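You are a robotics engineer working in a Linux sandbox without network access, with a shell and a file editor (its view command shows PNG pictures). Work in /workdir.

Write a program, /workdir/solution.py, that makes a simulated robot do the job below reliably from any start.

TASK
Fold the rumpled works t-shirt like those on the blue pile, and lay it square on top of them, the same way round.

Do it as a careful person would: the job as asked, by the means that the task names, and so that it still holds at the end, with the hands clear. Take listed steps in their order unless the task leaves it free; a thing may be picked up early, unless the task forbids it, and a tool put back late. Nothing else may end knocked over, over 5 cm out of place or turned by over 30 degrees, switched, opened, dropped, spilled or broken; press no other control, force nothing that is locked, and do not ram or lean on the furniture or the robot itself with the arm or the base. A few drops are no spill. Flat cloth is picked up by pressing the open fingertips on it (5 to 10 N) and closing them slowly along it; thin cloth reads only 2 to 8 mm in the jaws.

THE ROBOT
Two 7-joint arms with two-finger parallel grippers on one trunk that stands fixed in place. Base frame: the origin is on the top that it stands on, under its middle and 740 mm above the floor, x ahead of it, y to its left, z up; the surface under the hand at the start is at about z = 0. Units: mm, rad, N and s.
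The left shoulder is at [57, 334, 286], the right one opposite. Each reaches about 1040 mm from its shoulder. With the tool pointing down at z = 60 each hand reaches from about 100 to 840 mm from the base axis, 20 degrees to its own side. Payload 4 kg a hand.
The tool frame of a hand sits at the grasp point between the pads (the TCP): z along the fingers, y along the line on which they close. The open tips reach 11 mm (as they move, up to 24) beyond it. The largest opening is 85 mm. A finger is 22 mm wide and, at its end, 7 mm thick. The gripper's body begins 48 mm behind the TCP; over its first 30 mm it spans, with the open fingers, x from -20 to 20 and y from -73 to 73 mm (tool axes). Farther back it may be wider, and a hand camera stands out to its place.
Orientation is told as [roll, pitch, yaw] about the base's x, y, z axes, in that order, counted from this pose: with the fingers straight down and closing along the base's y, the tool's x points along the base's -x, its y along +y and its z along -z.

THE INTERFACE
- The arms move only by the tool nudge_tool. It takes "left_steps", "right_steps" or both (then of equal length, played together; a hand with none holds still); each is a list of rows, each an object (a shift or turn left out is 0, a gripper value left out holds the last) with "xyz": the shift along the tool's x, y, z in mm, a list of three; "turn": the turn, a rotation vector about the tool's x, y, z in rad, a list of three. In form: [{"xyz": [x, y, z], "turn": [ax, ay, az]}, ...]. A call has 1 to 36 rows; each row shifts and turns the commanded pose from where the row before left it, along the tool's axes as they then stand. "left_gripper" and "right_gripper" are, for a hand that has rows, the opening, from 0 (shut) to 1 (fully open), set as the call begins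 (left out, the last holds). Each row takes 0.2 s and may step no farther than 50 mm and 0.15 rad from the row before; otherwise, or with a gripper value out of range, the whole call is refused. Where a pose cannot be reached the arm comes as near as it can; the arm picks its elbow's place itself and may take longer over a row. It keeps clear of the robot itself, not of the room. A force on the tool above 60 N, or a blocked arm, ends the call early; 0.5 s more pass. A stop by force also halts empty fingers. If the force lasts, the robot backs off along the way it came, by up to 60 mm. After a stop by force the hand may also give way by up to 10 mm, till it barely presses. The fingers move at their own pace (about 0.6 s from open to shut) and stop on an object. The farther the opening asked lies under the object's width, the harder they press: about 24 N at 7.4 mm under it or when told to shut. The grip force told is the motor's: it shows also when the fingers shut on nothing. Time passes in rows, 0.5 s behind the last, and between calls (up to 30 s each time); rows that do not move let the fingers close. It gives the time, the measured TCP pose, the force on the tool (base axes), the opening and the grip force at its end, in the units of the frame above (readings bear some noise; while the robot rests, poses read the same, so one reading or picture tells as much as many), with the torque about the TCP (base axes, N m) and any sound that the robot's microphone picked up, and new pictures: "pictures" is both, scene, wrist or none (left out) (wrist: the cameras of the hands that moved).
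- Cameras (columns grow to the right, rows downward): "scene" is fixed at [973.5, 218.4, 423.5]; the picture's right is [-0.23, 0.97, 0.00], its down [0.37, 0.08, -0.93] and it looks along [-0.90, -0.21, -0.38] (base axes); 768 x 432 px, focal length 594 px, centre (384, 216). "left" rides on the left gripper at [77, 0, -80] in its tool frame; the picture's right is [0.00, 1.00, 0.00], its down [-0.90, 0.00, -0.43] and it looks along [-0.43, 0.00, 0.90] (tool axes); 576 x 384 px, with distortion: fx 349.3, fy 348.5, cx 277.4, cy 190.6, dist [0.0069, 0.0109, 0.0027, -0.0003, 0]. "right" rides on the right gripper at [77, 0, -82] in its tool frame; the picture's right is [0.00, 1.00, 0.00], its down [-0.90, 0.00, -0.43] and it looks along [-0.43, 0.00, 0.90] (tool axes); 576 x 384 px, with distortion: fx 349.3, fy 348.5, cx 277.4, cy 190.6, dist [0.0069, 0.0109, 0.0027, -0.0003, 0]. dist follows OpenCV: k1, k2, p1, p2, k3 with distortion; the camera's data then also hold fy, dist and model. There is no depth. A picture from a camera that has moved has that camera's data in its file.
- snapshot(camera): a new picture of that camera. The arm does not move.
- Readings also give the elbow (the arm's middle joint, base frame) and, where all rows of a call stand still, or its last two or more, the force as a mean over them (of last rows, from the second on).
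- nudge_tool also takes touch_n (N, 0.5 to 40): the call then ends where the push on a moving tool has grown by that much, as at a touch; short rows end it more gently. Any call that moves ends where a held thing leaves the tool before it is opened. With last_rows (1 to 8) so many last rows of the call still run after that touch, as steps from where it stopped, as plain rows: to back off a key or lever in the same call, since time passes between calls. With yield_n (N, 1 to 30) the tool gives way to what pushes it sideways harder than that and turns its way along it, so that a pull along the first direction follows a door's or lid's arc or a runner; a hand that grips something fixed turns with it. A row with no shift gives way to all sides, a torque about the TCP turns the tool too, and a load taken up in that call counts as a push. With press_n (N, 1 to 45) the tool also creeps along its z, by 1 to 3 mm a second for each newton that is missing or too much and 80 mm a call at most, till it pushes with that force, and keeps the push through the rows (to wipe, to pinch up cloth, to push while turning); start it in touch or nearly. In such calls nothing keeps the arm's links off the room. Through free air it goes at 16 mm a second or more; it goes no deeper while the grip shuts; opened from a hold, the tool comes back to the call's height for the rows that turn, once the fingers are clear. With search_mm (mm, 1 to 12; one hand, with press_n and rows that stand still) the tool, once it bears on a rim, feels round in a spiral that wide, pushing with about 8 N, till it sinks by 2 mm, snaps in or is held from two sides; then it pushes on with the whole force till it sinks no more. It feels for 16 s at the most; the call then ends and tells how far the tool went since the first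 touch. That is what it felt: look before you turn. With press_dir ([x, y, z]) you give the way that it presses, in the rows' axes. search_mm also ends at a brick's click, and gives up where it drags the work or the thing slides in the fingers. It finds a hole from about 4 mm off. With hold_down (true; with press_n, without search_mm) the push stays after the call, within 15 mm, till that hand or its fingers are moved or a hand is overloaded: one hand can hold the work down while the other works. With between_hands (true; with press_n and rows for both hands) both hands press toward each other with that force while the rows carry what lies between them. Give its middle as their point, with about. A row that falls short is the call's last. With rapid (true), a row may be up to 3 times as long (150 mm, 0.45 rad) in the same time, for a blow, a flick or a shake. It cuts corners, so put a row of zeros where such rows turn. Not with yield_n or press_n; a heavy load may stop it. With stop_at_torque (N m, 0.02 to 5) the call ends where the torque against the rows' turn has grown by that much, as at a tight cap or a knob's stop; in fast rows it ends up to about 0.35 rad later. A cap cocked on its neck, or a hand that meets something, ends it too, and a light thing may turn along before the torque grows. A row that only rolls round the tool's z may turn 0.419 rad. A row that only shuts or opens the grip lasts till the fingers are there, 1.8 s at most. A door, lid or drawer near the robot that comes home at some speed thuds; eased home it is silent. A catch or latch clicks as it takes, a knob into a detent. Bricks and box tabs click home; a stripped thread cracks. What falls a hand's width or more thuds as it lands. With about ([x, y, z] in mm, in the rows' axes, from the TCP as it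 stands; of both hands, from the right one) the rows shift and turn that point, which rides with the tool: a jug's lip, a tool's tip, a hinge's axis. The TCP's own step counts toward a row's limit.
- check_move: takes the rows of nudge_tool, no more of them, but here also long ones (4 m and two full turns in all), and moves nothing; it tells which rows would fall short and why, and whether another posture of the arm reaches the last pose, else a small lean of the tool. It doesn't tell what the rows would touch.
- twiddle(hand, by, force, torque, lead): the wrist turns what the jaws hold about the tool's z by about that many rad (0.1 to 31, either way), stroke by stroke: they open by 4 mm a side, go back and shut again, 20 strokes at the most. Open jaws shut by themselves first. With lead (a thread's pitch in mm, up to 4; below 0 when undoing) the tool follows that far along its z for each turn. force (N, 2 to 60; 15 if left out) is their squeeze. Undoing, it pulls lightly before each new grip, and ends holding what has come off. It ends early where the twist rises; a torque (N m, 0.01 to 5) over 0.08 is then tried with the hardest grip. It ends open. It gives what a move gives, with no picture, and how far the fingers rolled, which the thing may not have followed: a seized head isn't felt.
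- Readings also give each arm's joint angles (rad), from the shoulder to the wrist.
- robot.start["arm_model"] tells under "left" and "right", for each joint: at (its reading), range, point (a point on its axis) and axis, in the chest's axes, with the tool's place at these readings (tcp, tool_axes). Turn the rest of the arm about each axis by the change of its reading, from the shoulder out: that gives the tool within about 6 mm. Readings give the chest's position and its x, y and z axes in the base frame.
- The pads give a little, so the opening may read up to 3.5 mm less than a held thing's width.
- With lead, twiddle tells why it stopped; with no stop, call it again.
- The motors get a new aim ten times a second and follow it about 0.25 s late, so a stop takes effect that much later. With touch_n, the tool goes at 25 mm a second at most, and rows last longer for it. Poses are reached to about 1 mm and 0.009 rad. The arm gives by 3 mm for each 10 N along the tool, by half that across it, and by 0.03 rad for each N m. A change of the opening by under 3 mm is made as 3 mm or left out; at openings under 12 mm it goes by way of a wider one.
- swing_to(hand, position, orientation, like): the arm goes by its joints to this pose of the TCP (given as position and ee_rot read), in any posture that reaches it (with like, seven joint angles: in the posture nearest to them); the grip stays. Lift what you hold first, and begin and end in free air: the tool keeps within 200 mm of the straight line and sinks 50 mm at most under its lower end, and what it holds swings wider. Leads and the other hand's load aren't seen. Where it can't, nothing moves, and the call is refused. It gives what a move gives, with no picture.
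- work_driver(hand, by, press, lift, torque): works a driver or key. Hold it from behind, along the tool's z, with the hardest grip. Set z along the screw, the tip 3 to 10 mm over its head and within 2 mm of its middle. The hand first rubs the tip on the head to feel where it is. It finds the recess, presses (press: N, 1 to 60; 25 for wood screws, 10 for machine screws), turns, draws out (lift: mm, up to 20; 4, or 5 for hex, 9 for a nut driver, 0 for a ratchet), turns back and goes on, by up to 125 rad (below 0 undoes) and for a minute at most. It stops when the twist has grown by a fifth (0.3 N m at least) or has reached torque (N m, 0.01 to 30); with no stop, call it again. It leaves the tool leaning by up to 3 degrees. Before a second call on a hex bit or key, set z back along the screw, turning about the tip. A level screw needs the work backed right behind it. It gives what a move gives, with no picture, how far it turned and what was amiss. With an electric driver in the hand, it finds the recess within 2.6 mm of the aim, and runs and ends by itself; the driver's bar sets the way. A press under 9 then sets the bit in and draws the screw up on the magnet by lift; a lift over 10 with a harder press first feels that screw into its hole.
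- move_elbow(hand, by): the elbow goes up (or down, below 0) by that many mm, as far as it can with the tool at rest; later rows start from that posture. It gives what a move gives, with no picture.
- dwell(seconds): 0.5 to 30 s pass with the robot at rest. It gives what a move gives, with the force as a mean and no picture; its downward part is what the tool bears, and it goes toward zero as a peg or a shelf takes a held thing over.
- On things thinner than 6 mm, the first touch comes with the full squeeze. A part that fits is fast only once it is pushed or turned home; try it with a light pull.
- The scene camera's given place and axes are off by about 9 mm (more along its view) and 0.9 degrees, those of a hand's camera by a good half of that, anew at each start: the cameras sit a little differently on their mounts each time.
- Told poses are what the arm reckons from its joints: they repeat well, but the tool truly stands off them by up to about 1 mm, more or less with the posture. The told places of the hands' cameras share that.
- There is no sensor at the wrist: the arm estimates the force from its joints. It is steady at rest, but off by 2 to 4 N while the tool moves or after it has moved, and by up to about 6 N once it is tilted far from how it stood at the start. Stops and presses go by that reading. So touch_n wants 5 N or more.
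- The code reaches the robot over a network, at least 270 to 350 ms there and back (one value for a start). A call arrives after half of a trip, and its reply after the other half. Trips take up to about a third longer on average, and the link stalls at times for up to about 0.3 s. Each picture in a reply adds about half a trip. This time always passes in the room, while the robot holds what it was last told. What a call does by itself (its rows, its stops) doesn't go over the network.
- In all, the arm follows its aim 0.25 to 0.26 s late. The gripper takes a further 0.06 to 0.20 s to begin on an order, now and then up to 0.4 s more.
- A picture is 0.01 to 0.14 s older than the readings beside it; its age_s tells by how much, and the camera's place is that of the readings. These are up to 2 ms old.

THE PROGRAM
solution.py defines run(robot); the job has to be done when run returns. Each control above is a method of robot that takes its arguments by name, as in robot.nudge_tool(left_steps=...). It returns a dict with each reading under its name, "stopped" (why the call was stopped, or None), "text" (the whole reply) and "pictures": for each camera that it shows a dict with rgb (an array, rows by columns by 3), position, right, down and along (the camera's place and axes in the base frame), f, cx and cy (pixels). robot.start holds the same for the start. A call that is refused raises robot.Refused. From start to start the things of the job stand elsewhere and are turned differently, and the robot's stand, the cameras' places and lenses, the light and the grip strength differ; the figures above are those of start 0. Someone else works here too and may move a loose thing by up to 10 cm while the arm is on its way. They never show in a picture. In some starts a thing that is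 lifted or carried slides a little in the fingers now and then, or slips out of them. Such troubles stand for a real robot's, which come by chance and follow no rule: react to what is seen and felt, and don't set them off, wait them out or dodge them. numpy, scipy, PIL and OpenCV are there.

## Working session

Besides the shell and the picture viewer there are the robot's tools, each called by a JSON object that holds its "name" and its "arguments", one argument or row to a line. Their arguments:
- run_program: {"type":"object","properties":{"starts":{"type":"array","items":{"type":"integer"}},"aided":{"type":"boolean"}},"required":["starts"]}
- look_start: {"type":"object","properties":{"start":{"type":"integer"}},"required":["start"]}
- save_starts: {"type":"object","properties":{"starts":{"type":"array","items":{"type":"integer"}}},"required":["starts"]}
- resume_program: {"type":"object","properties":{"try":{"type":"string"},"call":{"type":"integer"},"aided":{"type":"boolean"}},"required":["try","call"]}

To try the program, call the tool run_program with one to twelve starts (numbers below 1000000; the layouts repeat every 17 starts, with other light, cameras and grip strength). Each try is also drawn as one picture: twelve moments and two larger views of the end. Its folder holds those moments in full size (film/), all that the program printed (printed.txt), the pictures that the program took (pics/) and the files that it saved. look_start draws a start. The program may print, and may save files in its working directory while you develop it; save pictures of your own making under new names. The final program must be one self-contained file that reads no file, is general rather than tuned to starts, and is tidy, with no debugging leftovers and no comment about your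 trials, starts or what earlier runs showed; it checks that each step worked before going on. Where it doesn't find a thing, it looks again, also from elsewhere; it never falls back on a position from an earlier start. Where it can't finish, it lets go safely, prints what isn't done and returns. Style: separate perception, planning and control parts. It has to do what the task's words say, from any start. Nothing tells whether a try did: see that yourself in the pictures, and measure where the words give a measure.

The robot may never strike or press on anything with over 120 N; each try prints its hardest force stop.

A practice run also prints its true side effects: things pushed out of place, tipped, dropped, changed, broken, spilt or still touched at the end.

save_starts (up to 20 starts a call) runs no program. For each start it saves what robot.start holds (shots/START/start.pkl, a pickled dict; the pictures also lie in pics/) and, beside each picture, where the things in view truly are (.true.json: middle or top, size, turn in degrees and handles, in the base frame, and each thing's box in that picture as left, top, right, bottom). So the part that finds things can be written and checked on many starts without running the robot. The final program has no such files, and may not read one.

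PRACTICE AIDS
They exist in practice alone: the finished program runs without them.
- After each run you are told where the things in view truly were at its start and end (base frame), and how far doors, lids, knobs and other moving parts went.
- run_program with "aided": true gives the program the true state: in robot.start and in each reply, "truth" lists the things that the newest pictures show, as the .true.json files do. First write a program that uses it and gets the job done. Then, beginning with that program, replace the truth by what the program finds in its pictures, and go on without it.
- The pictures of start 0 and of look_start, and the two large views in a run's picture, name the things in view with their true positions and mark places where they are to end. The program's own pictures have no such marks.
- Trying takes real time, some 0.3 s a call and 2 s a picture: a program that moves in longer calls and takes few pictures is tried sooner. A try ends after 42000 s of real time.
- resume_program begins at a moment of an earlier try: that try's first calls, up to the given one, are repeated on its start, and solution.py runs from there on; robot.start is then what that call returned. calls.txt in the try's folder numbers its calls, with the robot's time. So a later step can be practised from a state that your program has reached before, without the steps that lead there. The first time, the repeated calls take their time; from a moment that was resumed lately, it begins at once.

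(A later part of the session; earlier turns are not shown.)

```bash
cd /workdir && cat src/e_control.py src/f_job.py dev.py var.py air.py
```

```text
# ======================================================================================
# Control
# ======================================================================================

ROWS_PER_CALL = 36
FULL_OPENING = 85.0


class Arms:
    """Moves the hands along planned poses, and keeps track of what was commanded."""

    def __init__(self, robot):
        self.robot = robot
        self.reply = robot.start
        self.pose = {}
        self.commanded = {}

    def measured(self, hand):
        return (np.array(self.reply[hand + "_position"], float),
                Rotation.from_euler("xyz", self.reply[hand + "_ee_rot"]) * FINGERS_DOWN)

    def swing(self, hand, pose):
        """Take an empty hand to a pose by the arm's joints, into the posture that leaves it the most freedom."""
        self.reply = self.robot.swing_to(hand=hand, position=tool_centre(pose).tolist(), like=posture(hand, pose),
                                         orientation=(rotation(pose) * FINGERS_DOWN.inv()).as_euler("xyz").tolist())
        self.commanded[hand] = tool_centre(pose), rotation(pose)
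        self.follow({hand: pose[None]})

    def steps(self, hand, poses):
        place, turn = self.commanded[hand]
        rows = []
        for pose in poses:
            shift = turn.inv().apply(tool_centre(pose) - place)
            spin = (turn.inv() * rotation(pose)).as_rotvec()
            shift *= min(1, 49.9 / (np.linalg.norm(shift) + 1e-9))
            spin *= min(1, 0.149 / (np.linalg.norm(spin) + 1e-9))
            rows.append({"xyz": shift.tolist(), "turn": spin.tolist()})
            place, turn = place + turn.apply(shift), turn * Rotation.from_rotvec(spin)
        self.commanded[hand] = place, turn
        return rows

    def play(self, rows, opening=None, pictures=False):
        """Run rows of poses for one hand or both, going on after a row that fell short; True if they arrived."""
        count = len(next(iter(rows.values())))
        first = mishaps = 0
        while first < count:
            part = {hand: poses[first:first + ROWS_PER_CALL] for hand, poses in rows.items()}
            orders = {hand + "_steps": self.steps(hand, poses) for hand, poses in part.items()}
            for hand, width in (opening or {}).items():
                orders[hand + "_gripper"] = width / FULL_OPENING
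            if pictures and first + ROWS_PER_CALL >= count:
                orders["pictures"] = "wrist"
            self.reply = self.robot.nudge_tool(**orders)
            if self.follow(part):
                first += ROWS_PER_CALL
                continue
            mishaps += 1
            if mishaps > 5 or "force" in (self.reply["stopped"] or ""):
                return False
            first = min(first + 1 + self.nearest_row(part), count - 1)
        return True

    def offsets(self, hand, poses):
        place, turn = self.measured(hand)
        return np.linalg.norm(tool_centre(poses) - place, axis=1) + 60 * (rotation(poses).inv() * turn).magnitude()

    def nearest_row(self, rows):
        return int(np.argmin(sum(self.offsets(hand, poses) for hand, poses in rows.items())))

    def follow(self, rows):
        """Note where the last call left the hands; True if that is at the end of its rows."""
        arrived = all(self.offsets(hand, poses)[-1] < 9 for hand, poses in rows.items())
        for hand, poses in rows.items():
            self.pose[hand] = poses[-1 if arrived else self.nearest_row(rows)]
            if not arrived or self.reply["stopped"] or f"{hand} hand out of reach" in self.reply["text"]:
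                self.commanded[hand] = self.measured(hand)
        return arrived

    def move(self, paths, step=48.0, ramp=1, rest=0, **how):
        """Go through lists of poses, of equal length for both hands, and rest for some rows."""
        fine = {}
        for hand, path in paths.items():
            nodes = np.vstack([self.pose[hand], path])
            fine[hand] = np.vstack([nodes[:1]] + [np.linspace(a, b, 5)[1:] for a, b in zip(nodes, nodes[1:])])
        rows = timed(fine, step, ramp)
        return self.play({hand: np.vstack([poses] + [poses[-1:]] * rest) for hand, poses in rows.items()}, **how)

    def travel(self, targets, **how):
        """Take empty hands to poses, one after the other; one that cannot swing there goes straight, well above the table."""
        for hand, target in targets.items():
            try:
                self.swing(hand, target)
            except self.robot.Refused:
                via = np.linspace(self.pose[hand], target, 6)[1:]
                via[:-1, 2] = np.maximum(via[:-1, 2], 160)
                self.move({hand: via})
        if not self.move({hand: [target] for hand, target in targets.items()}, rest=1, **how):
            raise Unfinished("an arm was held up on its way")

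    def carry(self, paths, rest=0):
        """Lead held cloth through poses; True if the hands arrived and still hold it."""
        return self.move(paths, step=45, ramp=3, rest=rest) and all(map(self.holding, paths))

    def holding(self, hand):
        return self.reply[hand + "_grip_width"] > 0.8

    def pinch(self, grips):
        """From above the grips: go down, shut, and tell whether every hand has cloth."""
        self.move({hand: [grip.pose(hand)] for hand, grip in grips.items()}, ramp=3,
                  opening={hand: grip.opening for hand, grip in grips.items()})
        self.play({hand: grip.shutting(hand) for hand, grip in grips.items()}, opening=dict.fromkeys(grips, 0))
        return all(map(self.holding, grips))

    def release(self, hands, away=(0.0, 0.0)):
        """Open a little, draw the fingers out of the cloth and rise."""
        way = [(0, 0), (0, 0), (0.5, 4), (1, 15), (1.2, 45), (1.2, 90)]
        rows = np.array([np.r_[share * np.asarray(away), z, 0, 0, 0] for share, z in way])
        self.play({hand: self.pose[hand] + rows for hand in hands}, opening=dict.fromkeys(hands, 30))


# ======================================================================================
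# The job
# ======================================================================================

ATTEMPTS = 3
SURVEY_Y = {"left": 360.0, "right": -80.0}
SURVEY = ((400, 470, 270, 0), (540, 470, 180, CAMERA_TILT), (400, 470, 90, 0), (340, 685, 180, 0))
OPEN = dict.fromkeys(HANDS, FULL_OPENING)


class Job:
    def __init__(self, robot):
        self.arms = Arms(robot)
        self.mount = {}
        self.pile = None
        self.shirt_middle = np.array([400.0, 0.0])

    def view(self, hand):
        return View(self.arms.reply["pictures"][hand], self.mount[hand])

    def survey(self):
        """Look round with both hands, set their cameras right and find the pile."""
        pictures = {hand: [self.arms.reply["pictures"][hand]] for hand in HANDS}
        for hand in HANDS:
            self.arms.swing(hand, pose_at([400, 330 * SIDE[hand]], 400 - TIP))
        for x, z, yaw, tilt in SURVEY:
            poses = {hand: [camera_pose(np.array([x, SURVEY_Y[hand], z]), yaw, tilt)] for hand in HANDS}
            self.arms.move(poses, rest=1, opening=OPEN, pictures=True)
            for hand in HANDS:
                pictures[hand].append(self.arms.reply["pictures"][hand])
        self.mount = {hand: calibrate(pictures[hand]) for hand in HANDS}
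        outline = find_pile(self.view("left"), 30.0)
        for middle in ((430, 450), (430, 600), (520, 300)):
            self.arms.travel({"left": viewpoint(middle if outline is None else outline.middle)}, pictures=True)
            outline = find_pile(self.view("left"), 30.0)
            if outline is not None and outline.whole:
                others = [View(picture, self.mount["left"]) for picture in pictures["left"][1:]]
                z = surface_height(self.view("left"), others, outline)
                self.pile = Panel(find_pile(self.view("left"), z) or outline, z)
                return
        raise Unfinished("the pile of folded shirts was not found")

    def look(self, z):
        """The outline of the shirt on the table, seen whole; the pile is measured anew meanwhile."""
        for elsewhere in ((400, 0), (400, -200), (520, -80), (330, -80)):
            above = {"left": viewpoint(self.pile.outline.middle), "right": viewpoint(self.shirt_middle)}
            self.arms.travel(above, opening=OPEN, pictures=True)
            pile = find_pile(self.view("left"), self.pile.z)
            if pile is not None and pile.whole:
                self.pile = Panel(pile, self.pile.z)
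            outlines = find_outlines(self.view("right"), z, without=self.pile.footprint(12))
            if not outlines:
                self.shirt_middle = np.array(elsewhere, float)
                continue
            self.shirt_middle = (outlines[0].points.min(0) + outlines[0].points.max(0)) / 2
            if outlines[0].whole:
                return outlines[0]
        if not outlines:
            raise Unfinished("the shirt was not found")
        return outlines[0]

    def take(self, grips, outline, z, height=100):
        """Pinch the cloth; False, with the hands open, if it has been moved or a hand came up empty."""
        above = {hand: grips[hand].above(hand, height) for hand in reversed(HANDS) if hand in grips}
        self.arms.travel(above, opening=dict.fromkeys(grips, FULL_OPENING), pictures=True)
        if not all(still_there(self.view(hand), outline, grip.point, z) for hand, grip in grips.items()):
            return False
        if self.arms.pinch(grips):
            return True
        self.arms.release(grips)
        return False

    def lay(self, lay):
        """Hang the pinched sheet up and drape it; if a hand loses it on the way up, it is put back."""
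        pinched = dict(self.arms.pose)
        if not self.arms.carry(lay.lift, rest=3):
            self.arms.carry({hand: np.vstack([path[::-1], raised(pinched[hand], 15)]) for hand, path in lay.lift.items()})
            self.arms.release(HANDS)
            return False
        held = self.arms.carry(lay.drape)
        self.arms.release(HANDS, lay.away)
        return held

    def fold_in_half(self):
        for _ in range(2 * ATTEMPTS):
            outline = self.look(3.0)
            hem = find_hem(outline)
            if hem is None:
                raise Unfinished("the corners of the hem do not show")
            bunch = find_outlines(self.view("right"), 25.0, without=self.pile.footprint(12))[0]
            rim = find_neck(bunch, hem)
            if rim is not None:
                grips = neck_grip(rim, hem)
                path = plan_neck(grips["right"], hem)
                if self.take(grips, bunch, 25.0, height=160):
                    self.arms.carry(path)
                    self.arms.release(["right"])
                continue
            grips = hem_grips(hem)
            lay = plan_half_fold(grips, self.pile)
            if self.take(grips, outline, 3.0) and self.lay(lay):
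                self.shirt_middle = np.mean([path[-1, :2] for path in lay.drape.values()], axis=0) + [100, 0]
                return
        raise Unfinished("the shirt could not be hung up by its hem")

    def turn_first_side(self):
        for _ in range(ATTEMPTS):
            sheet = Panel(self.look(8.0), 8.0)
            if abs(sheet.length - folded_size(self.pile)[0]) > 60 or abs(sheet.width - SHIRT_WIDTH) > 70:
                raise Unfinished("the half fold did not come out square")
            grips = side_grips(sheet)
            lay = plan_first_side(sheet, grips, self.pile)
            if self.take(grips, sheet.outline, sheet.z) and self.lay(lay):
                self.shirt_middle = np.array([self.shirt_middle[0], lay.drape["left"][-1, 1] - 150])
                return
        raise Unfinished("the shirt could not be hung up by its side")

    def lay_on_pile(self):
        for _ in range(ATTEMPTS):
            sheet = Panel(self.look(12.0), 12.0)
            if sheet.outline.logo is None:
                raise Unfinished("the shirt did not come to lie face up")
            grips = fold_grips(sheet)
            lay = plan_last_drape(sheet, grips, self.pile)
            if self.take(grips, sheet.outline, sheet.z) and self.lay(lay):
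                return
        raise Unfinished("the shirt could not be laid on the pile")

    def inspect(self):
        self.arms.travel({"right": pose_at([400, -100], 250)})
        self.arms.travel({"left": viewpoint(self.pile.outline.middle)}, opening={"left": FULL_OPENING}, pictures=True)

    def do(self):
        self.survey()
        self.fold_in_half()
        self.turn_first_side()
        self.lay_on_pile()
        self.inspect()


def run(robot):
    job = Job(robot)
    try:
        job.do()
    except (Unfinished, robot.Refused) as trouble:
        print("Not done: the shirt is not folded on the pile;", trouble)

# ---------------- development only ----------------
import sys, time, contextlib, traceback, pickle
sys.path.insert(0,'/workdir')
import lib
np.set_printoptions(suppress=True, precision=1, linewidth=200)
TUNE=dict(lag_h=99,run_1=110,lag_1=78,run_2=130,lag_2=70,low_2=0.38,rest_2=18,pitch_2=25,clear=175)
#VARIANTS
def _truth(reply):
    t=reply.get('truth'); t=t.get('things',t) if isinstance(t,dict) else t
    for u in t or []:
        if u['name']=='works t-shirt': return u
class Spy:
    def __init__(s,robot): s.r=robot; s.start=robot.start; s.Refused=robot.Refused; s.n=0
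    def log(s,name,l,kw):
        s.n+=1; rows=len(kw.get('left_steps') or kw.get('right_steps') or [])
        who=[f.name for f in traceback.extract_stack()[:-2] if f.name in vars(Job) or f.name in vars(Arms)]
        print('%d %s[%d] t=%.1f %s'%(s.n,'.'.join(who[1:-1]),rows,l['t'],time.strftime('%H:%M:%S')),l['stopped'] or '',*['| %s %s F%d w%.1f e%s q%s'%(h[0],np.round(l[h+'_position']).astype(int).tolist(),l[h+'_wrist_force'][2],l[h+'_grip_width'],np.round(l[h+'_elbow']).astype(int).tolist(),','.join('%d'%(10*v) for v in l[h+'_joint angles'])) for h in HANDS])
        for k in l:
            if not (k.startswith('left_') or k.startswith('right_') or 'joints allow' in k or k in ('t','text','stopped','truth','pictures','chest position','chest axes','arm_model','stops so far')): print('    !!',k,l[k])
        u=_truth(l)
        if u and kw.get('pictures'): print('      cloth',np.array(u['own_corners']).astype(int).tolist(),'neck',u['neck'],'top',u['top_z'],'c',u['centre'],'size',u.get('size'))
        return l
    def nudge_tool(s,**kw): return s.log('nudge',s.r.nudge_tool(**kw),kw)
    def swing_to(s,**kw):
        try: return s.log('swing',s.r.swing_to(**kw),kw)
        except s.Refused as e: print('    !! swing refused',kw['hand'],np.round(kw['position']),e); raise
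    def __getattr__(s,k): return getattr(s.r,k)
_Panel=Panel.__init__
def _panel(s,o,z):
    _Panel(s,o,z); lg=None if o.logo is None else s.local(o.logo)
    print('      panel z%.0f deg %.1f collar %.0f fold %.0f len %.0f left %.0f right %.0f w %.0f neck %.0f logo'%(z,s.heading,s.collar,s.fold,s.length,s.left,s.right,s.width,s.neck),lg,'full %.2f'%o.fullness,o.whole)
Panel.__init__=_panel
_still=still_there
def still_there(*a):
    r=_still(*a)
    if not r: print('      NOT STILL THERE',a[2])
    return r or TRUST
TRUST=True
_fol=Arms.follow
def _follow(s,rows):
    for h,poses in rows.items():
        p,R=s.measured(h); e=p-tool_centre(poses[-1]); a=np.degrees((rotation(poses[-1]).inv()*R).magnitude())
        if np.linalg.norm(e)>3 or a>1: print('      OFF',h,e,'%.1f deg'%a,poses[-1])
    return _fol(s,rows)
Arms.follow=_follow
_run=run
def run(robot):
    with open('log.txt','w',buffering=1) as f, contextlib.redirect_stdout(f):
        try:
            u=_truth(robot.start)
            if u:
                k=min(lib.CENTRES,key=lambda k:np.hypot(lib.CENTRES[k][0]-u['centre'][0],lib.CENTRES[k][1]-u['centre'][1])); TUNE.update(VARIANTS.get(k,{})); print('layout',k,VARIANTS.get(k))
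            _run(Spy(robot))
        except Exception: traceback.print_exc(file=f)
    L=open('log.txt').read().splitlines(); print(*[l[:160] for l in L if 'OFF' in l or '!!' in l or 'Not done' in l or 'Error' in l][:2],L[-1][:150],sep='\n')

VARIANTS={6:dict(low_2=0.48,rest_2=12),7:dict(pitch_2=0),8:dict(rest_2=26),3:dict(pitch_2=45),5:dict(low_2=0.3)}
_carry=Arms.carry
def _carry2(s,paths,rest=0):
    s.robot.want='scene' if len(paths)>1 else None
    r=_carry(s,paths,rest); s.robot.want=None
    return r
Arms.carry=_carry2
Spy.want=None
def _nudge(s,**kw):
    if s.want and not kw.get('pictures'): kw['pictures']=s.want
    return s.log('nudge',s.r.nudge_tool(**kw),kw)
Spy.nudge_tool=_nudge
_inspect=Job.inspect
def _insp(s):
    _inspect(s)
    for z in (s.pile.z,s.pile.z+14):
        o=find_outlines(s.view('left'),z)[0]; Panel(o,z)
    s.arms.travel({'left':camera_pose(np.array([s.pile.outline.middle[0]-30,s.pile.outline.middle[1],480.]))},pictures=True)
    s.arms.robot.snapshot(camera='scene')
Job.inspect=_insp

# air run: the cloth is never touched; later outlines are made up
VARIANTS={}
_play=Arms.play
def _airplay(s,rows,opening=None,pictures=False):
    rows={h:np.c_[p[:,:2],np.maximum(p[:,2],95),p[:,3:]] for h,p in rows.items()}
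    return _play(s,rows,opening,pictures and (len(s.__dict__.setdefault('np',[]))<7) and not s.np.append(1))
Arms.play=_airplay
Arms.holding=lambda s,h:True
def fake(poly,logo=None):
    m=np.zeros(MAP.shape[:2],np.uint8); P=np.array(poly,float); cv2.fillPoly(m,[np.round(np.c_[(P[:,1]-MAP_Y[0])/CELL,(P[:,0]-MAP_X[0])/CELL]).astype(np.int32)],1)
    o=Outline(m,np.ones_like(m,bool),np.zeros(m.shape+(3,),np.uint8)); o.logo=logo; return o
def _do(s):
    s.survey(); A=s.arms
    def take(grips,h=100):
        A.travel({hand: grips[hand].above(hand,h) for hand in ('right','left')}); A.pinch(grips); print('      grips',*[g.pose(hand) for hand,g in grips.items()])
    def fly(lay):
        for part in (lay.lift,lay.drape):
            n=len(part['left'])
            for a in range(0,n,9): A.carry({h:p[a:a+9] for h,p in part.items()})
        A.release(HANDS,lay.away)
    def look(m): A.travel({"left": viewpoint(s.pile.outline.middle), "right": viewpoint(m)})
    o=s.look(3.); hem=find_hem(o); print('hem',hem,o.whole); bunch=find_outlines(s.view("right"),25.,without=s.pile.footprint(12))[0]; rim=find_neck(bunch,hem); print('rim',rim)
    g=neck_grip(rim,hem); A.travel({'right':g['right'].above('right',160)})
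    A.pinch(g); A.carry(plan_neck(g['right'],hem)); A.release(['right']); look(s.shirt_middle)
    g=hem_grips(hem); pass
    take(g); fly(plan_half_fold(g,s.pile))
    xf=min(585,s.pile.fold+8); xn=xf-362; m=min(-50,s.pile.right-312); look((xn+180,m))
    sh=Panel(fake(np.array([(xn,-20),(xn+75,150),(xf,150),(xf,-340),(xf-80,-340),(xf-80,-385),(xn+130,-385),(xn+75,-340),(xn,-170)])+[0,m+95]),8.)
    g=side_grips(sh); take(g); fly(plan_first_side(sh,g,s.pile)); look((xn+180,0))
    sh=Panel(fake([(xn,20),(xn+75,190),(xf,190),(xf,-195),(xn+35,-195),(xn,-130)],np.array([xn+240,-55.])),12.)
    g=fold_grips(sh); take(g); fly(plan_last_drape(sh,g,s.pile)); s.inspect()
Job.do=_do
```

```bash
cd /workdir && cat exp9.py; cat lib.py view.py mont.py nth.sh; ls runs; ls runs/014_start0 runs/014_start0/pics | head -80
```

```text
import sys; sys.path.insert(0,'/workdir')
from lib import *
FAST=dict(step=49,turn=0.149,acc=49)
SG={'left':1,'right':-1}
def frame(b):
    c=np.array(tshirt(b)['own_corners'],float); c[:,2]=0
    u=c[0]-c[1]; u/=np.linalg.norm(u); v=np.array([u[1],-u[0],0]); a=np.degrees(np.arctan2(v[1],v[0]))
    return c,u,v,a
def route(pts,yaw,n=4):
    """pts: hand -> list of points; straight legs, lean chosen along the way"""
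    out={}
    for h,P in pts.items():
        P=np.array(P,float); Q=[P[0]]+[P[i]+(P[i+1]-P[i])*k/n for i in range(len(P)-1) for k in range(1,n+1)]
        out[h]=[free(h,q,yaw[h]) for q in Q]
    return out
def pinch(b,G,yaw,op,plies,tag,pref={}):
    """G: hand -> xy"""
    th=(plies-2)*0.9
    P={h:table_pose(h,G[h],yaw[h],ext(op[h])+0.7+th,pref.get(h,0)) for h in G}
    b.go(**{h:[(free(h,P[h][0]+Z*230,yaw[h]) if h not in pref else (P[h][0]+Z*230,P[h][1])) if b.cmd[h][0][2]>300 else (P[h][0]+Z*110,P[h][1]),(P[h][0]+Z*110,P[h][1])] for h in G},**FAST,**{h+'_gripper':op[h]/85 for h in G},pictures='wrist',tag=tag+' over')
    b.go(**{h:P[h] for h in G},acc=16,tag=tag+' down')
    b.play({h:[(P[h][0]+Z*(22.3-ext(op[h]))*i/3,P[h][1]) for i in range(4)] for h in G},**{h+'_gripper':0 for h in G},tag=tag+' grip')
    return {h:b.cmd[h][0].copy() for h in G}
def letgo(b,away,op=0.35,top=90):
    P=dict(b.cmd)
    b.play({h:[P[h]]*2+[(P[h][0]+np.array(away)*f+Z*z,P[h][1]) for f,z in ((0.5,4),(1,15),(1.2,45),(1.2,top))] for h in HANDS},left_gripper=op,right_gripper=op,tag='release')
def run(robot):
    import contextlib,traceback
    with open('log.txt','w',buffering=1) as f, contextlib.redirect_stdout(f):
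        try: job(robot)
        except Exception: traceback.print_exc(file=f)
    print(open('log.txt').read()[-300:])
def job(robot):
    b=Bot(robot); k=which(b); E=EDGE[k]; brief(b,'start %d'%k)
    var={0:(75,0,'fold'),2:(130,0,'fold'),3:(170,0,'fold'),5:(75,1,'collar'),6:(130,0,'collar'),8:(170,0,'collar'),10:(130,1,'fold'),14:(75,0,'collar'),16:(75,1,'fold'),9:(100,0,'collar'),11:(130,1,'collar'),15:(100,0,'fold')}[k]
    nearoff,quick,carry=var; print(var)
    PX,PY=E-208.5,PILEY[k]; yc=-95; x0=min(E-350,260)
    c,u,v,a=frame(b); nk=np.array(tshirt(b)['neck']); nk[2]=0
    LOOK=([x0+20,-60,580],L(25,-180)); PARK=([380,400,420],L(10,180))
    for h in HANDS:
        b.last=robot.swing_to(hand=h,position=[400,SG[h]*330,400],orientation=[0,0,np.pi],like=[0,0.1,0,1.3,0,1.7,0]); b.cmd[h]=b.pose(h); brief(b,'swing'); print(b.last[h+'_joint angles'])
    b.go(left=([420,330,400],O(0,0,180)),right=([420,-100,400],O(0,0,-180)),**FAST,hold=1,pictures='wrist',tag='survey')
    b.go(left=([280,400,580],L(25,180)),right=LOOK,**FAST,hold=1,pictures='wrist',tag='survey')
    con=blob(bluemask(b.last['pictures']['right'],2),(c[0]+c[1])[:2]/2+[80,0]); errs=[]
    for q,d in ((c[0],u-v),(c[1],-u-v)):
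        s=con[np.linalg.norm(con-q[:2],axis=1)<30]
        if len(s): errs.append(s[np.argmax(s@d[:2])]-q[:2])
    off=np.mean(errs,axis=0) if errs else np.zeros(2); print('offset',errs)
    def look(z,seed):
        b.go(left=[(b.cmd['left'][0]+[0,120,100],None),([380,330,330],O(0,0,180)),PARK],right=[(b.cmd['right'][0]+[0,-30,60],None),([450,-150,380],O(0,0,180)),LOOK],**FAST,hold=1,left_gripper=1,right_gripper=1,pictures='both',tag='look'); cloth(b)
        return blob(bluemask(b.last['pictures']['right'],z,off),seed)
    # neck
    g=nk+v*12-u*18
    b.go(right=[(g+Z*300,O(0,0,a-180)),(g+Z*110,None)],left=[([400,420,400],O(0,0,135)),([430,480,350],O(0,0,90+a))],**FAST,right_gripper=1,left_gripper=0.6,pictures='wrist',tag='over neck')
    b.go(right=(g+Z*30,None),acc=30,tag='down')
    b.still(['right'],2,right_gripper=0,tag='grip')
    b.go(right=[(g+Z*130+v*60,None),free('right',g+Z*165+v*180,a-180),free('right',g+Z*120+v*290,a-180)],acc=25,tag='carry')
    p=b.cmd['right'][0]
    b.go(right=[(p+Z*10,None),free('right',p+Z*130-u*80,a-150),(c[1]+Z*250,O(0,0,a-90))],left=[(None,None),(None,None),free('left',c[0]+Z*250,90+a)],right_gripper=0.6,acc=14,pictures='both',tag='drop'); cloth(b)
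    c,u,v,a=frame(b)
    P=pinch(b,{'left':c[0]-u*20+v*14,'right':c[1]+u*20+v*14},{'left':90+a,'right':a-90},{'left':50,'right':50},2,'hem')
    yaw={'left':90,'right':-90}
    def both(pts): return {h:[[x,yc+SG[h]*226,z] for x,z in pts] for h in HANDS}
    w=both([(380,400),(380,730),(x0-10,725)])
    b.go(**route({h:[P[h]+Z*100]+w[h] for h in HANDS},yaw),tag='lift',hold=3); cloth(b)
    b.go(**route(both([(x0-10,725),(x0+90,620),(x0+372,345),(x0+350,290),(x0+200,170),(x0+78,42)]),yaw),tag='half',pictures='both'); cloth(b)
    letgo(b,[-15,0,0])
    con=look(8,(x0+180,yc))
    xf=edge(con,0,yc+150,1); xn=con[np.abs(con[:,1]-yc)<130][:,0].min(); ye=edge(con,1,xf-20,1); yr=edge(con,1,xf-20,-1); ym=(ye+yr)/2
    print('H: neck',xn,'fold',xf,'sides',ye,yr,'left profile',[(x,edge(con,1,xn+x,1,2)) for x in range(70,350,20)])
    # first side
    xs=xn+nearoff; out=edge(con,1,xs,1); opn=float(np.clip(out+12-(ye-38),50,85))
    yaw={'left':180,'right':-180}
    P=pinch(b,{'left':np.array([xs,ye-38+opn/2]),'right':np.array([min(xf-28,E-18),ye-13])},yaw,{'left':opn,'right':50},4,'side',{'left':-np.degrees(np.arcsin((nearoff-75)/309))})
    yend=P['right'][1]-128
    def flip(h):
        p=P[h]; f=lambda s,z,l:(np.array([p[0],p[1]+(yend-p[1])*s,z]),L(l,180,90) if h=='right' else None)
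        return [f(0.08,62,0),f(0.35,92,8),f(0.7,85,22),f(1,52,35)]
    if quick: b.go(left=flip('left'),right=flip('right'),step=75,turn=0.3,acc=75,rapid=True,tag='flip',pictures='both')
    else: b.go(left=flip('left'),right=flip('right'),step=35,tag='flip',pictures='both')
    letgo(b,[0,-25,0])
    con=look(15,(x0+180,yc))
    xf=edge(con,0,ym+60,1); y1=edge(con,1,xf-35,1); y2=edge(con,1,xn+70,1); yr=edge(con,1,xf-20,-1)
    print('flap: fold',xf,'left far/near',y1,y2,'right',yr,'profile',[(x,edge(con,1,xn+x,1,2)) for x in range(50,350,20)])
    P=pinch(b,{'left':np.array([xn+68,y2-16]),'right':np.array([min(xf-32,E-18),y1-16])},yaw,{'left':56,'right':56},8,'roll')
    yh=min(PY-143-55-286,-60)
    dx=min(0,E-8-xf)
    def side(pts): return {'left':[([P['left'][0]+dx*(z>120 or y<0),y,z],L(l,180,-90)) for y,z,l,r in pts],'right':[([P['right'][0]+dx*(z>120 or y<0),y,z],L(r,180,65)) for y,z,l,r in pts]}
    b.go(**side([(y1-25,110,0,5),(y1-130,300,12,25),(yh+60,530,30,45)]),tag='lift',hold=2,pictures='both'); cloth(b)
    b.go(**side([(yh+190,400,15,45),(yh+300,295,0,45),(yh+270,245,0,40),(yh+130,160,0,35),(yh+25,58,0,35)]),tag='drape',pictures='both'); cloth(b)
    letgo(b,[0,-15,0])
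    con=look(20,(x0+180,yh+143))
    xf=edge(con,0,yh+143,1,80); xn=con[:,0].min(); yl=edge(con,1,xf-50,1); yr=edge(con,1,xf-50,-1); yl2=edge(con,1,xn+80,1); yr2=edge(con,1,xn+80,-1)
    print('packet: x',xn,xf,'far',yl,yr,'near',yl2,yr2)
    yaw={'left':90,'right':-90}
    if carry=='fold':
        ym=(yl+yr)/2; half=(yl-yr)/2-38
        G={h:np.array([edge(con,0,ym+SG[h]*half,1)-18,ym+SG[h]*half]) for h in HANDS}
        yaw={'left':270,'right':-270}
        b.go(left=([430,250,380],O(0,0,250)),right=([430,-150,380],O(0,0,-250)),**FAST)
        P=pinch(b,G,yaw,{'left':60,'right':60},8,'carry')
        def pile(pts): return {h:[[x,PY+SG[h]*half,z] for x,z in pts] for h in HANDS}
        w=pile([(PX-200,450)])
        b.go(**route({h:[P[h]+Z*70,P[h]+[-130,0,260],P[h]+[-200,60,420]]+w[h] for h in HANDS},yaw),tag='lift',hold=2,pictures='both'); cloth(b)
        b.go(**route(pile([(PX-200,450),(PX-120,360),(PX+60,190),(PX+160,95)]),yaw),tag='lay',pictures='both'); cloth(b)
        letgo(b,[15,0,0],top=60)
    else:
        ym=(yl2+yr2)/2; half=(yl2-yr2)/2-30
        G={h:np.array([edge(con,0,ym+SG[h]*half,-1,4)+26,ym+SG[h]*half]) for h in HANDS}
        yaw={'left':270,'right':-270}
        b.go(left=([380,250,380],O(0,0,250)),right=([380,-150,380],O(0,0,-250)),**FAST)
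        P=pinch(b,G,yaw,{'left':72,'right':72},6,'carry')
        def pile(pts): return {h:[[x,PY+SG[h]*half,z] for x,z in pts] for h in HANDS}
        w=pile([(PX+190,430)])
        b.go(**route({h:[P[h]+Z*70,P[h]+[130,0,260],P[h]+[200,60,410]]+w[h] for h in HANDS},yaw),tag='lift',hold=2,pictures='both'); cloth(b)
        b.go(**route(pile([(PX+190,430),(PX+120,345),(PX-40,190),(PX-115,90)]),yaw),tag='lay',pictures='both'); cloth(b)
        letgo(b,[-20,0,0])
    b.go(left=[(b.cmd['left'][0]+[0,0,70],None),([400,PY+80,400],O(0,0,200)),([PX-170,PY,580],L(25,180))],right=[(b.cmd['right'][0]+[0,-80,120],None),([400,0,400],O(0,0,-220)),([400,-100,420],O(0,0,-180))],**FAST,hold=1,left_gripper=1,right_gripper=1,pictures='both',tag='end'); cloth(b)
    print(tshirt(b))
import numpy as np, cv2, pickle, time
from scipy.spatial.transform import Rotation as Rot, Slerp
np.set_printoptions(suppress=True,linewidth=200)
AIR=0
R0=np.diag([-1.,1,-1])
HANDS=('left','right')
Z=np.array([0,0,1.]); X=np.array([1.,0,0]); Y=np.array([0,1.,0])
def ori(roll=0,pitch=0,yaw=0):
    return Rot.from_euler('xyz',[roll,pitch,yaw]).as_matrix()@R0
def O(roll=0,pitch=0,yaw=0): return ori(*np.radians([roll,pitch,yaw]))
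def L(lean,yaw,heading=0):
    ax=np.array([np.sin(np.radians(heading)),-np.cos(np.radians(heading)),0])
    return Rot.from_rotvec(ax*np.radians(lean)).as_matrix()@O(0,0,yaw)
def truth(b):
    t=b.last.get('truth')
    if isinstance(t,dict): t=t.get('things',t)
    return t
def tshirt(b):
    for u in truth(b) or []:
        if u['name']=='works t-shirt': return u
CENTRES={0:(460,43),1:(313,13),2:(434,-26),3:(476,-84),4:(325,-102),5:(457,116),6:(427,-88),7:(316,-66),8:(492,-51),9:(366,43),10:(426,56),11:(353,-70),12:(347,38),13:(370,29),14:(399,-7),15:(359,-67),16:(415,-66)}
EDGE={k:685 for k in (0,2,3,5,6,8,10)}; EDGE.update({k:585 for k in (1,4,7,9,11,15)}); EDGE.update({k:635 for k in (12,13,14,16)})
PILEY={0:524,1:474,2:424,3:374,4:374,5:524,6:374,7:374,8:424,9:524,10:524,11:374,12:474,13:474,14:474,15:374,16:424}
def which(b):
    c=tshirt(b)['centre']
    return min(CENTRES,key=lambda k:np.hypot(CENTRES[k][0]-c[0],CENTRES[k][1]-c[1]))
def brief(b,tag=''):
    l=b.last
    print('%d %s t=%.1f %s'%(b.n,tag,l['t'],time.strftime('%H:%M:%S')),l['stopped'] or '',*['| %s %s F%d w%.1f g%.0f'%(h[0],np.round(l[h+'_position']).astype(int).tolist(),l[h+'_wrist_force'][2],l[h+'_grip_width'],l[h+'_finger_force']) for h in HANDS])
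    print('      q',*[np.round(l[h+'_joint angles'],2).tolist() for h in HANDS])
    for k in l:
        if not (k.startswith('left_') or k.startswith('right_') or 'joints allow' in k or k in ('t','text','stopped','truth','pictures','chest position','chest axes','arm_model')): print('    !!',k,l[k])
def cloth(b):
    s=tshirt(b)
    if s: print('      cloth',np.array(s['own_corners']).astype(int).tolist(),'neck',s['neck'],'open',s['lies_open'],'top',s['top_z'])
    return s
def timed(cur,ways,step=45,turn=0.14,acc=15):
    """ways: hand -> list of (p,R). Returns hand -> rows of poses, easing in and out"""
    hands=list(ways); K=len(ways[hands[0]]); nodes={h:[cur[h]] for h in hands}; T=[0]
    for i in range(K):
        d=1e-6
        for h in hands:
            p,R=nodes[h][-1]; q,Q=ways[h][i]
            q=p if q is None else np.array(q,float); Q=R if Q is None else Q
            nodes[h].append((q,Q))
            d=max(d,np.linalg.norm(q-p)/step,Rot.from_matrix(R.T@Q).magnitude()/turn)
        T.append(T[-1]+d)
    a=acc/step; n=1
    while True:
        k=np.arange(1,n+1); v=np.minimum(1,np.minimum(k*a,(n+1-k)*a))
        if v.sum()>=T[-1]-1e-9: break
        n+=1
    s=np.minimum(np.cumsum(v)/v.sum()*T[-1],T[-1]); out={}
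    for h in hands:
        P=np.array([p for p,R in nodes[h]]); Rs=Slerp(T,Rot.from_matrix([R for p,R in nodes[h]]))(s).as_matrix()
        out[h]=[(np.array([np.interp(t,T,P[:,j]) for j in range(3)]),R) for t,R in zip(s,Rs)]
    return out
class Bot:
    def __init__(s,robot):
        s.r=robot; s.last=robot.start; s.n=0; s.cmd={h:s.pose(h) for h in HANDS}
    def pose(s,h):
        return np.array(s.last[h+'_position'],float), ori(*s.last[h+'_ee_rot'])
    def rows(s,h,poses):
        p,R=s.cmd[h]; out=[]
        for q,Q in poses:
            out.append({'xyz':[float(v) for v in R.T@(q-p)],'turn':[float(v) for v in Rot.from_matrix(R.T@Q).as_rotvec()]})
            p,R=q,Q
        return out
    def play(s,paths,tag='',**kw):
        n=len(next(iter(paths.values())))
        if AIR: paths={h:[(np.r_[p[:2],max(p[2],AIR)],R) for p,R in paths[h]] for h in paths}; kw.pop('pictures',None) if tag!='survey' and tag!='look' else 0
        pics=kw.pop('pictures',None)
        for a in range(0,n,36):
            args={h+'_steps':s.rows(h,paths[h][a:a+36]) for h in paths}
            if pics and a+36>=n: args['pictures']=pics
            s.last=s.r.nudge_tool(**args,**kw); s.n+=1
            bad=s.last['stopped'] or any('out of reach' in k for k in s.last)
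            for h in paths:
                s.cmd[h]=s.pose(h) if bad or 'press_n' in kw else paths[h][a:a+36][-1]
            if bad: break
        brief(s,tag)
        return s.last
    def go(s,left=None,right=None,step=45,turn=0.14,acc=15,tag='',hold=0,**kw):
        ways={h:(w if isinstance(w,list) else [w]) for h,w in (('left',left),('right',right)) if w is not None}
        paths=timed(s.cmd,ways,step,turn,acc)
        for h in paths: paths[h]+=[paths[h][-1]]*hold
        return s.play(paths,tag=tag,**kw)
    def still(s,hands,n=2,tag='',**kw):
        return s.play({h:[s.cmd[h]]*n for h in hands},tag=tag,**kw)
    def snap(s,cam):
        r=s.r.snapshot(camera=cam); s.n+=1
        return r['pictures'][cam]
SH={'left':np.array([60,330,286.]),'right':np.array([60,-330,286.])}
def wrist_ok(h,p,zt,far=712,near=285,j6=1.88):
    w=p-309*zt-SH[h]; d=np.linalg.norm(w)
    if not near<=d<=far: return False
    r=p[:2]-SH[h][:2]; e=np.r_[r/np.linalg.norm(r),0]
    a=np.arctan2(w[2],w@e); fore=a-np.arccos(np.clip((d*d+314.4**2-420.8**2)/(2*d*314.4),-1,1))
    f=e*np.cos(fore)+Z*np.sin(fore)
    return np.arccos(np.clip(f@zt,-1,1))<=j6
def free(h,p,yaw,pref=0):
    p=np.array(p,float); r=p-SH[h]; hd=np.degrees(np.arctan2(r[1],r[0]))
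    for lean in sorted(range(-40,91,1),key=lambda v:abs(v-pref)):
        R=L(lean,yaw,hd)
        if wrist_ok(h,p,R[:,2]): return p,R
    print('no lean for',h,p); return p,L(80,yaw,hd)
def ext(w): return float(np.interp(w,[0,16,30,43,50,60,70,85],[24,23.8,23,21.5,20.3,18.3,15.8,11]))
def table_pose(h,g,yaw,zc,pref=0):
    """tool over g closing along heading yaw+90, tilted about the closing line only if it must"""
    for lean in sorted(range(-40,41,2),key=lambda v:abs(v-pref)):
        R=L(lean,yaw,yaw); th=np.radians(lean); d=np.array([np.cos(np.radians(yaw)),np.sin(np.radians(yaw)),0])
        p=np.r_[g[:2],0]-d*(24*np.sin(th)-6*np.sign(th))+Z*(zc-24*(1-np.cos(th))+11*abs(np.sin(th)))
        if wrist_ok(h,p,R[:,2],near=268): return p,R
    print('no table pose',h,g); return np.r_[g[:2],zc],O(0,0,yaw)
def project(p,Xs):
    d=np.asarray(Xs,float)-p['position']; z=d@p['along']; z=np.where(z>1,z,np.nan); x=d@p['right']/z; y=d@p['down']/z
    if 'dist' in p:
        k1,k2,p1,p2,k3=p['dist']; r=x*x+y*y; g=1+r*(k1+r*(k2+r*k3))
        x,y=x*g+2*p1*x*y+p2*(r+2*x*x), y*g+p1*(r+2*y*y)+2*p2*x*y
    return np.stack([p['cx']+p['f']*x,p['cy']+p.get('fy',p['f'])*y],-1)
GX=np.arange(50,800,2.); GY=np.arange(-650,750,2.)
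def bluemask(p,z,off=(0,0)):
    A,B=np.meshgrid(GX+off[0],GY+off[1],indexing='ij'); uv=np.nan_to_num(project(p,np.stack([A,B,np.full_like(A,z)],-1)),nan=-99).astype(np.float32)
    im=cv2.remap(p['rgb'],uv[...,0],uv[...,1],cv2.INTER_LINEAR).astype(np.float32)
    m=((im[...,2]-im[...,0])/(im[...,2]+im[...,0]+20)>0.12).astype(np.uint8)
    return cv2.morphologyEx(m,cv2.MORPH_OPEN,np.ones((3,3),np.uint8))
def blob(m,seed):
    n,lab,st,ce=cv2.connectedComponentsWithStats(m)
    best=min((i for i in range(1,n) if st[i,4]>5000),key=lambda i:np.hypot(GX[0]+2*ce[i,1]-seed[0],GY[0]+2*ce[i,0]-seed[1]))
    cs,_=cv2.findContours((lab==best).astype(np.uint8),cv2.RETR_EXTERNAL,cv2.CHAIN_APPROX_NONE)
    c=max(cs,key=len)[:,0]; return np.c_[GX[c[:,1]],GY[c[:,0]]]
def edge(c,axis,at,sign,w=10):
    s=c[np.abs(c[:,1-axis]-at)<=w]
    return sign*np.max(sign*s[:,axis])
import numpy as np, cv2, json, sys, glob, os
def load(f):
    p=json.load(open(f.replace('.png','.json'))); p={k:(np.array(v) if isinstance(v,list) else v) for k,v in p.items()}
    p['rgb']=cv2.imread(f)[:,:,::-1].copy(); return p
def project(p,X):
    d=np.asarray(X,float)-p['position']; z=d@p['along']; z=np.where(z>1,z,np.nan); x=d@p['right']/z; y=d@p['down']/z
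    if 'dist' in p:
        k1,k2,p1,p2,k3=p['dist']; r=x*x+y*y; g=1+r*(k1+r*(k2+r*k3))
        x,y=x*g+2*p1*x*y+p2*(r+2*x*x), y*g+p1*(r+2*y*y)+2*p2*x*y
    return np.stack([p['cx']+p['f']*x,p['cy']+p.get('fy',p['f'])*y],-1)
def ortho(p,box=(-100,800,-850,850),res=2.,z=0):
    xs=np.arange(box[1],box[0],-res); ys=np.arange(box[3],box[2],-res)
    X,Y=np.meshgrid(xs,ys,indexing='ij'); uv=np.nan_to_num(project(p,np.stack([X,Y,np.full_like(X,z)],-1)),nan=-99).astype(np.float32)
    return cv2.remap(p['rgb'],uv[...,0],uv[...,1],cv2.INTER_CUBIC)
def grid(im,box,res,st=100):
    im=im.copy(); o=im.copy()
    for x in range(int(np.ceil(box[0]/st))*st,int(box[1]),st):
        r=int(round((box[1]-x)/res)); cv2.line(o,(0,r),(im.shape[1],r),(255,255,0),1); cv2.putText(im,str(x),(2,r-2),0,0.4,(255,0,0),1)
    for y in range(int(np.ceil(box[2]/st))*st,int(box[3]),st):
        c=int(round((box[3]-y)/res)); cv2.line(o,(c,0),(c,im.shape[0]),(255,255,0),1); cv2.putText(im,str(y),(c+2,12),0,0.4,(255,0,0),1)
    return cv2.addWeighted(im,0.75,o,0.25,0)
if __name__=='__main__':
    # view.py x0,x1,y0,y1 res z cols files
    box=[float(v) for v in sys.argv[1].split(',')]; res=float(sys.argv[2]); z=float(sys.argv[3]); cols=int(sys.argv[4])
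    ims=[]
    for f in sys.argv[5:]:
        im=grid(ortho(load(f),box,res,z),box,res); cv2.putText(im,'/'.join(f.split('/')[-3::2]),(40,im.shape[0]-6),0,0.45,(255,0,0),1); ims.append(im)
    while len(ims)%cols: ims.append(ims[0]*0)
    cv2.imwrite('/workdir/tmp/m.png',np.vstack([np.hstack(ims[i:i+cols]) for i in range(0,len(ims),cols)])[:,:,::-1])
import sys,glob,os
from PIL import Image, ImageDraw
def mont(files,out,cols=3,w=576):
    ims=[Image.open(f).convert('RGB') for f in files]
    ims=[i.resize((w,int(i.height*w/i.width))) for i in ims]
    h=max(i.height for i in ims); rows=(len(ims)+cols-1)//cols
    W=Image.new('RGB',(w*cols,h*rows))
    for k,(i,f) in enumerate(zip(ims,files)):
        ImageDraw.Draw(i).text((3,3),os.path.basename(f),fill=(255,255,0))
        W.paste(i,(k%cols*w,k//cols*h))
    W.save(out)
if __name__=='__main__':
    mont(sys.argv[3:],'/workdir/tmp/m.png',int(sys.argv[1]),int(sys.argv[2]))
#!/bin/bash
# nth.sh run cam index starts...
r=$1; c=$2; n=$3; shift 3
for k in "$@"; do ls runs/${r}_start$k/pics/*_$c.png | sed -n ${n}p; done
002_start1
003_start2
004_start2
005_start2
006_start0
006_start2
006_start3
006_start5
007_start0
007_start10
007_start14
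007_start2
007_start3
007_start5
007_start6
007_start8
008_start0
008_start11
008_start15
008_start3
008_start5
008_start9
009_start0
009_start10
009_start11
009_start14
009_start15
009_start16
009_start2
009_start3
009_start5
009_start6
009_start8
009_start9
010_start0
010_start1
010_start12
010_start13
010_start15
010_start16
010_start3
010_start4
010_start5
010_start7
010_start8
010_start9
011_start0
011_start1
011_start11
011_start12
011_start13
011_start14
011_start16
011_start3
011_start4
011_start7
011_start8
011_start9
012_start0
012_start12
012_start3
012_start4
012_start9
013_start0
013_start1
013_start12
013_start13
013_start4
013_start8
013_start9
014_start0
014_start1
014_start12
014_start13
014_start16
014_start3
014_start4
014_start5
014_start6
014_start7
014_start8
014_start9
runs/014_start0:
calls.txt
film
film.png
log.txt
pics
printed.txt
solution.py

runs/014_start0/pics:
000_left.json
000_left.png
000_right.json
000_right.png
000_scene.json
000_scene.png
005_left.json
005_left.png
005_right.json
005_right.png
006_left.json
006_left.png
006_right.json
006_right.png
008_left.json
008_left.png
008_right.json
008_right.png
009_left.json
009_left.png
009_right.json
009_right.png
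012_left.json
012_left.png
016_left.json
016_left.png
016_right.json
016_right.png
020_left.json
020_left.png
020_right.json
020_right.png
023_right.json
023_right.png
032_left.json
032_left.png
032_right.json
032_right.png
037_left.json
037_left.png
037_right.json
037_right.png
041_scene.json
041_scene.png
042_scene.json
042_scene.png
048_left.json
048_left.png
048_right.json
048_right.png
053_left.json
053_left.png
053_right.json
053_right.png
057_scene.json
057_scene.png
058_scene.json
058_scene.png
063_left.json
063_left.png
063_right.json
063_right.png
067_left.json
067_left.png
067_right.json
067_right.png
071_scene.json
071_scene.png
072_scene.json
072_scene.png
```

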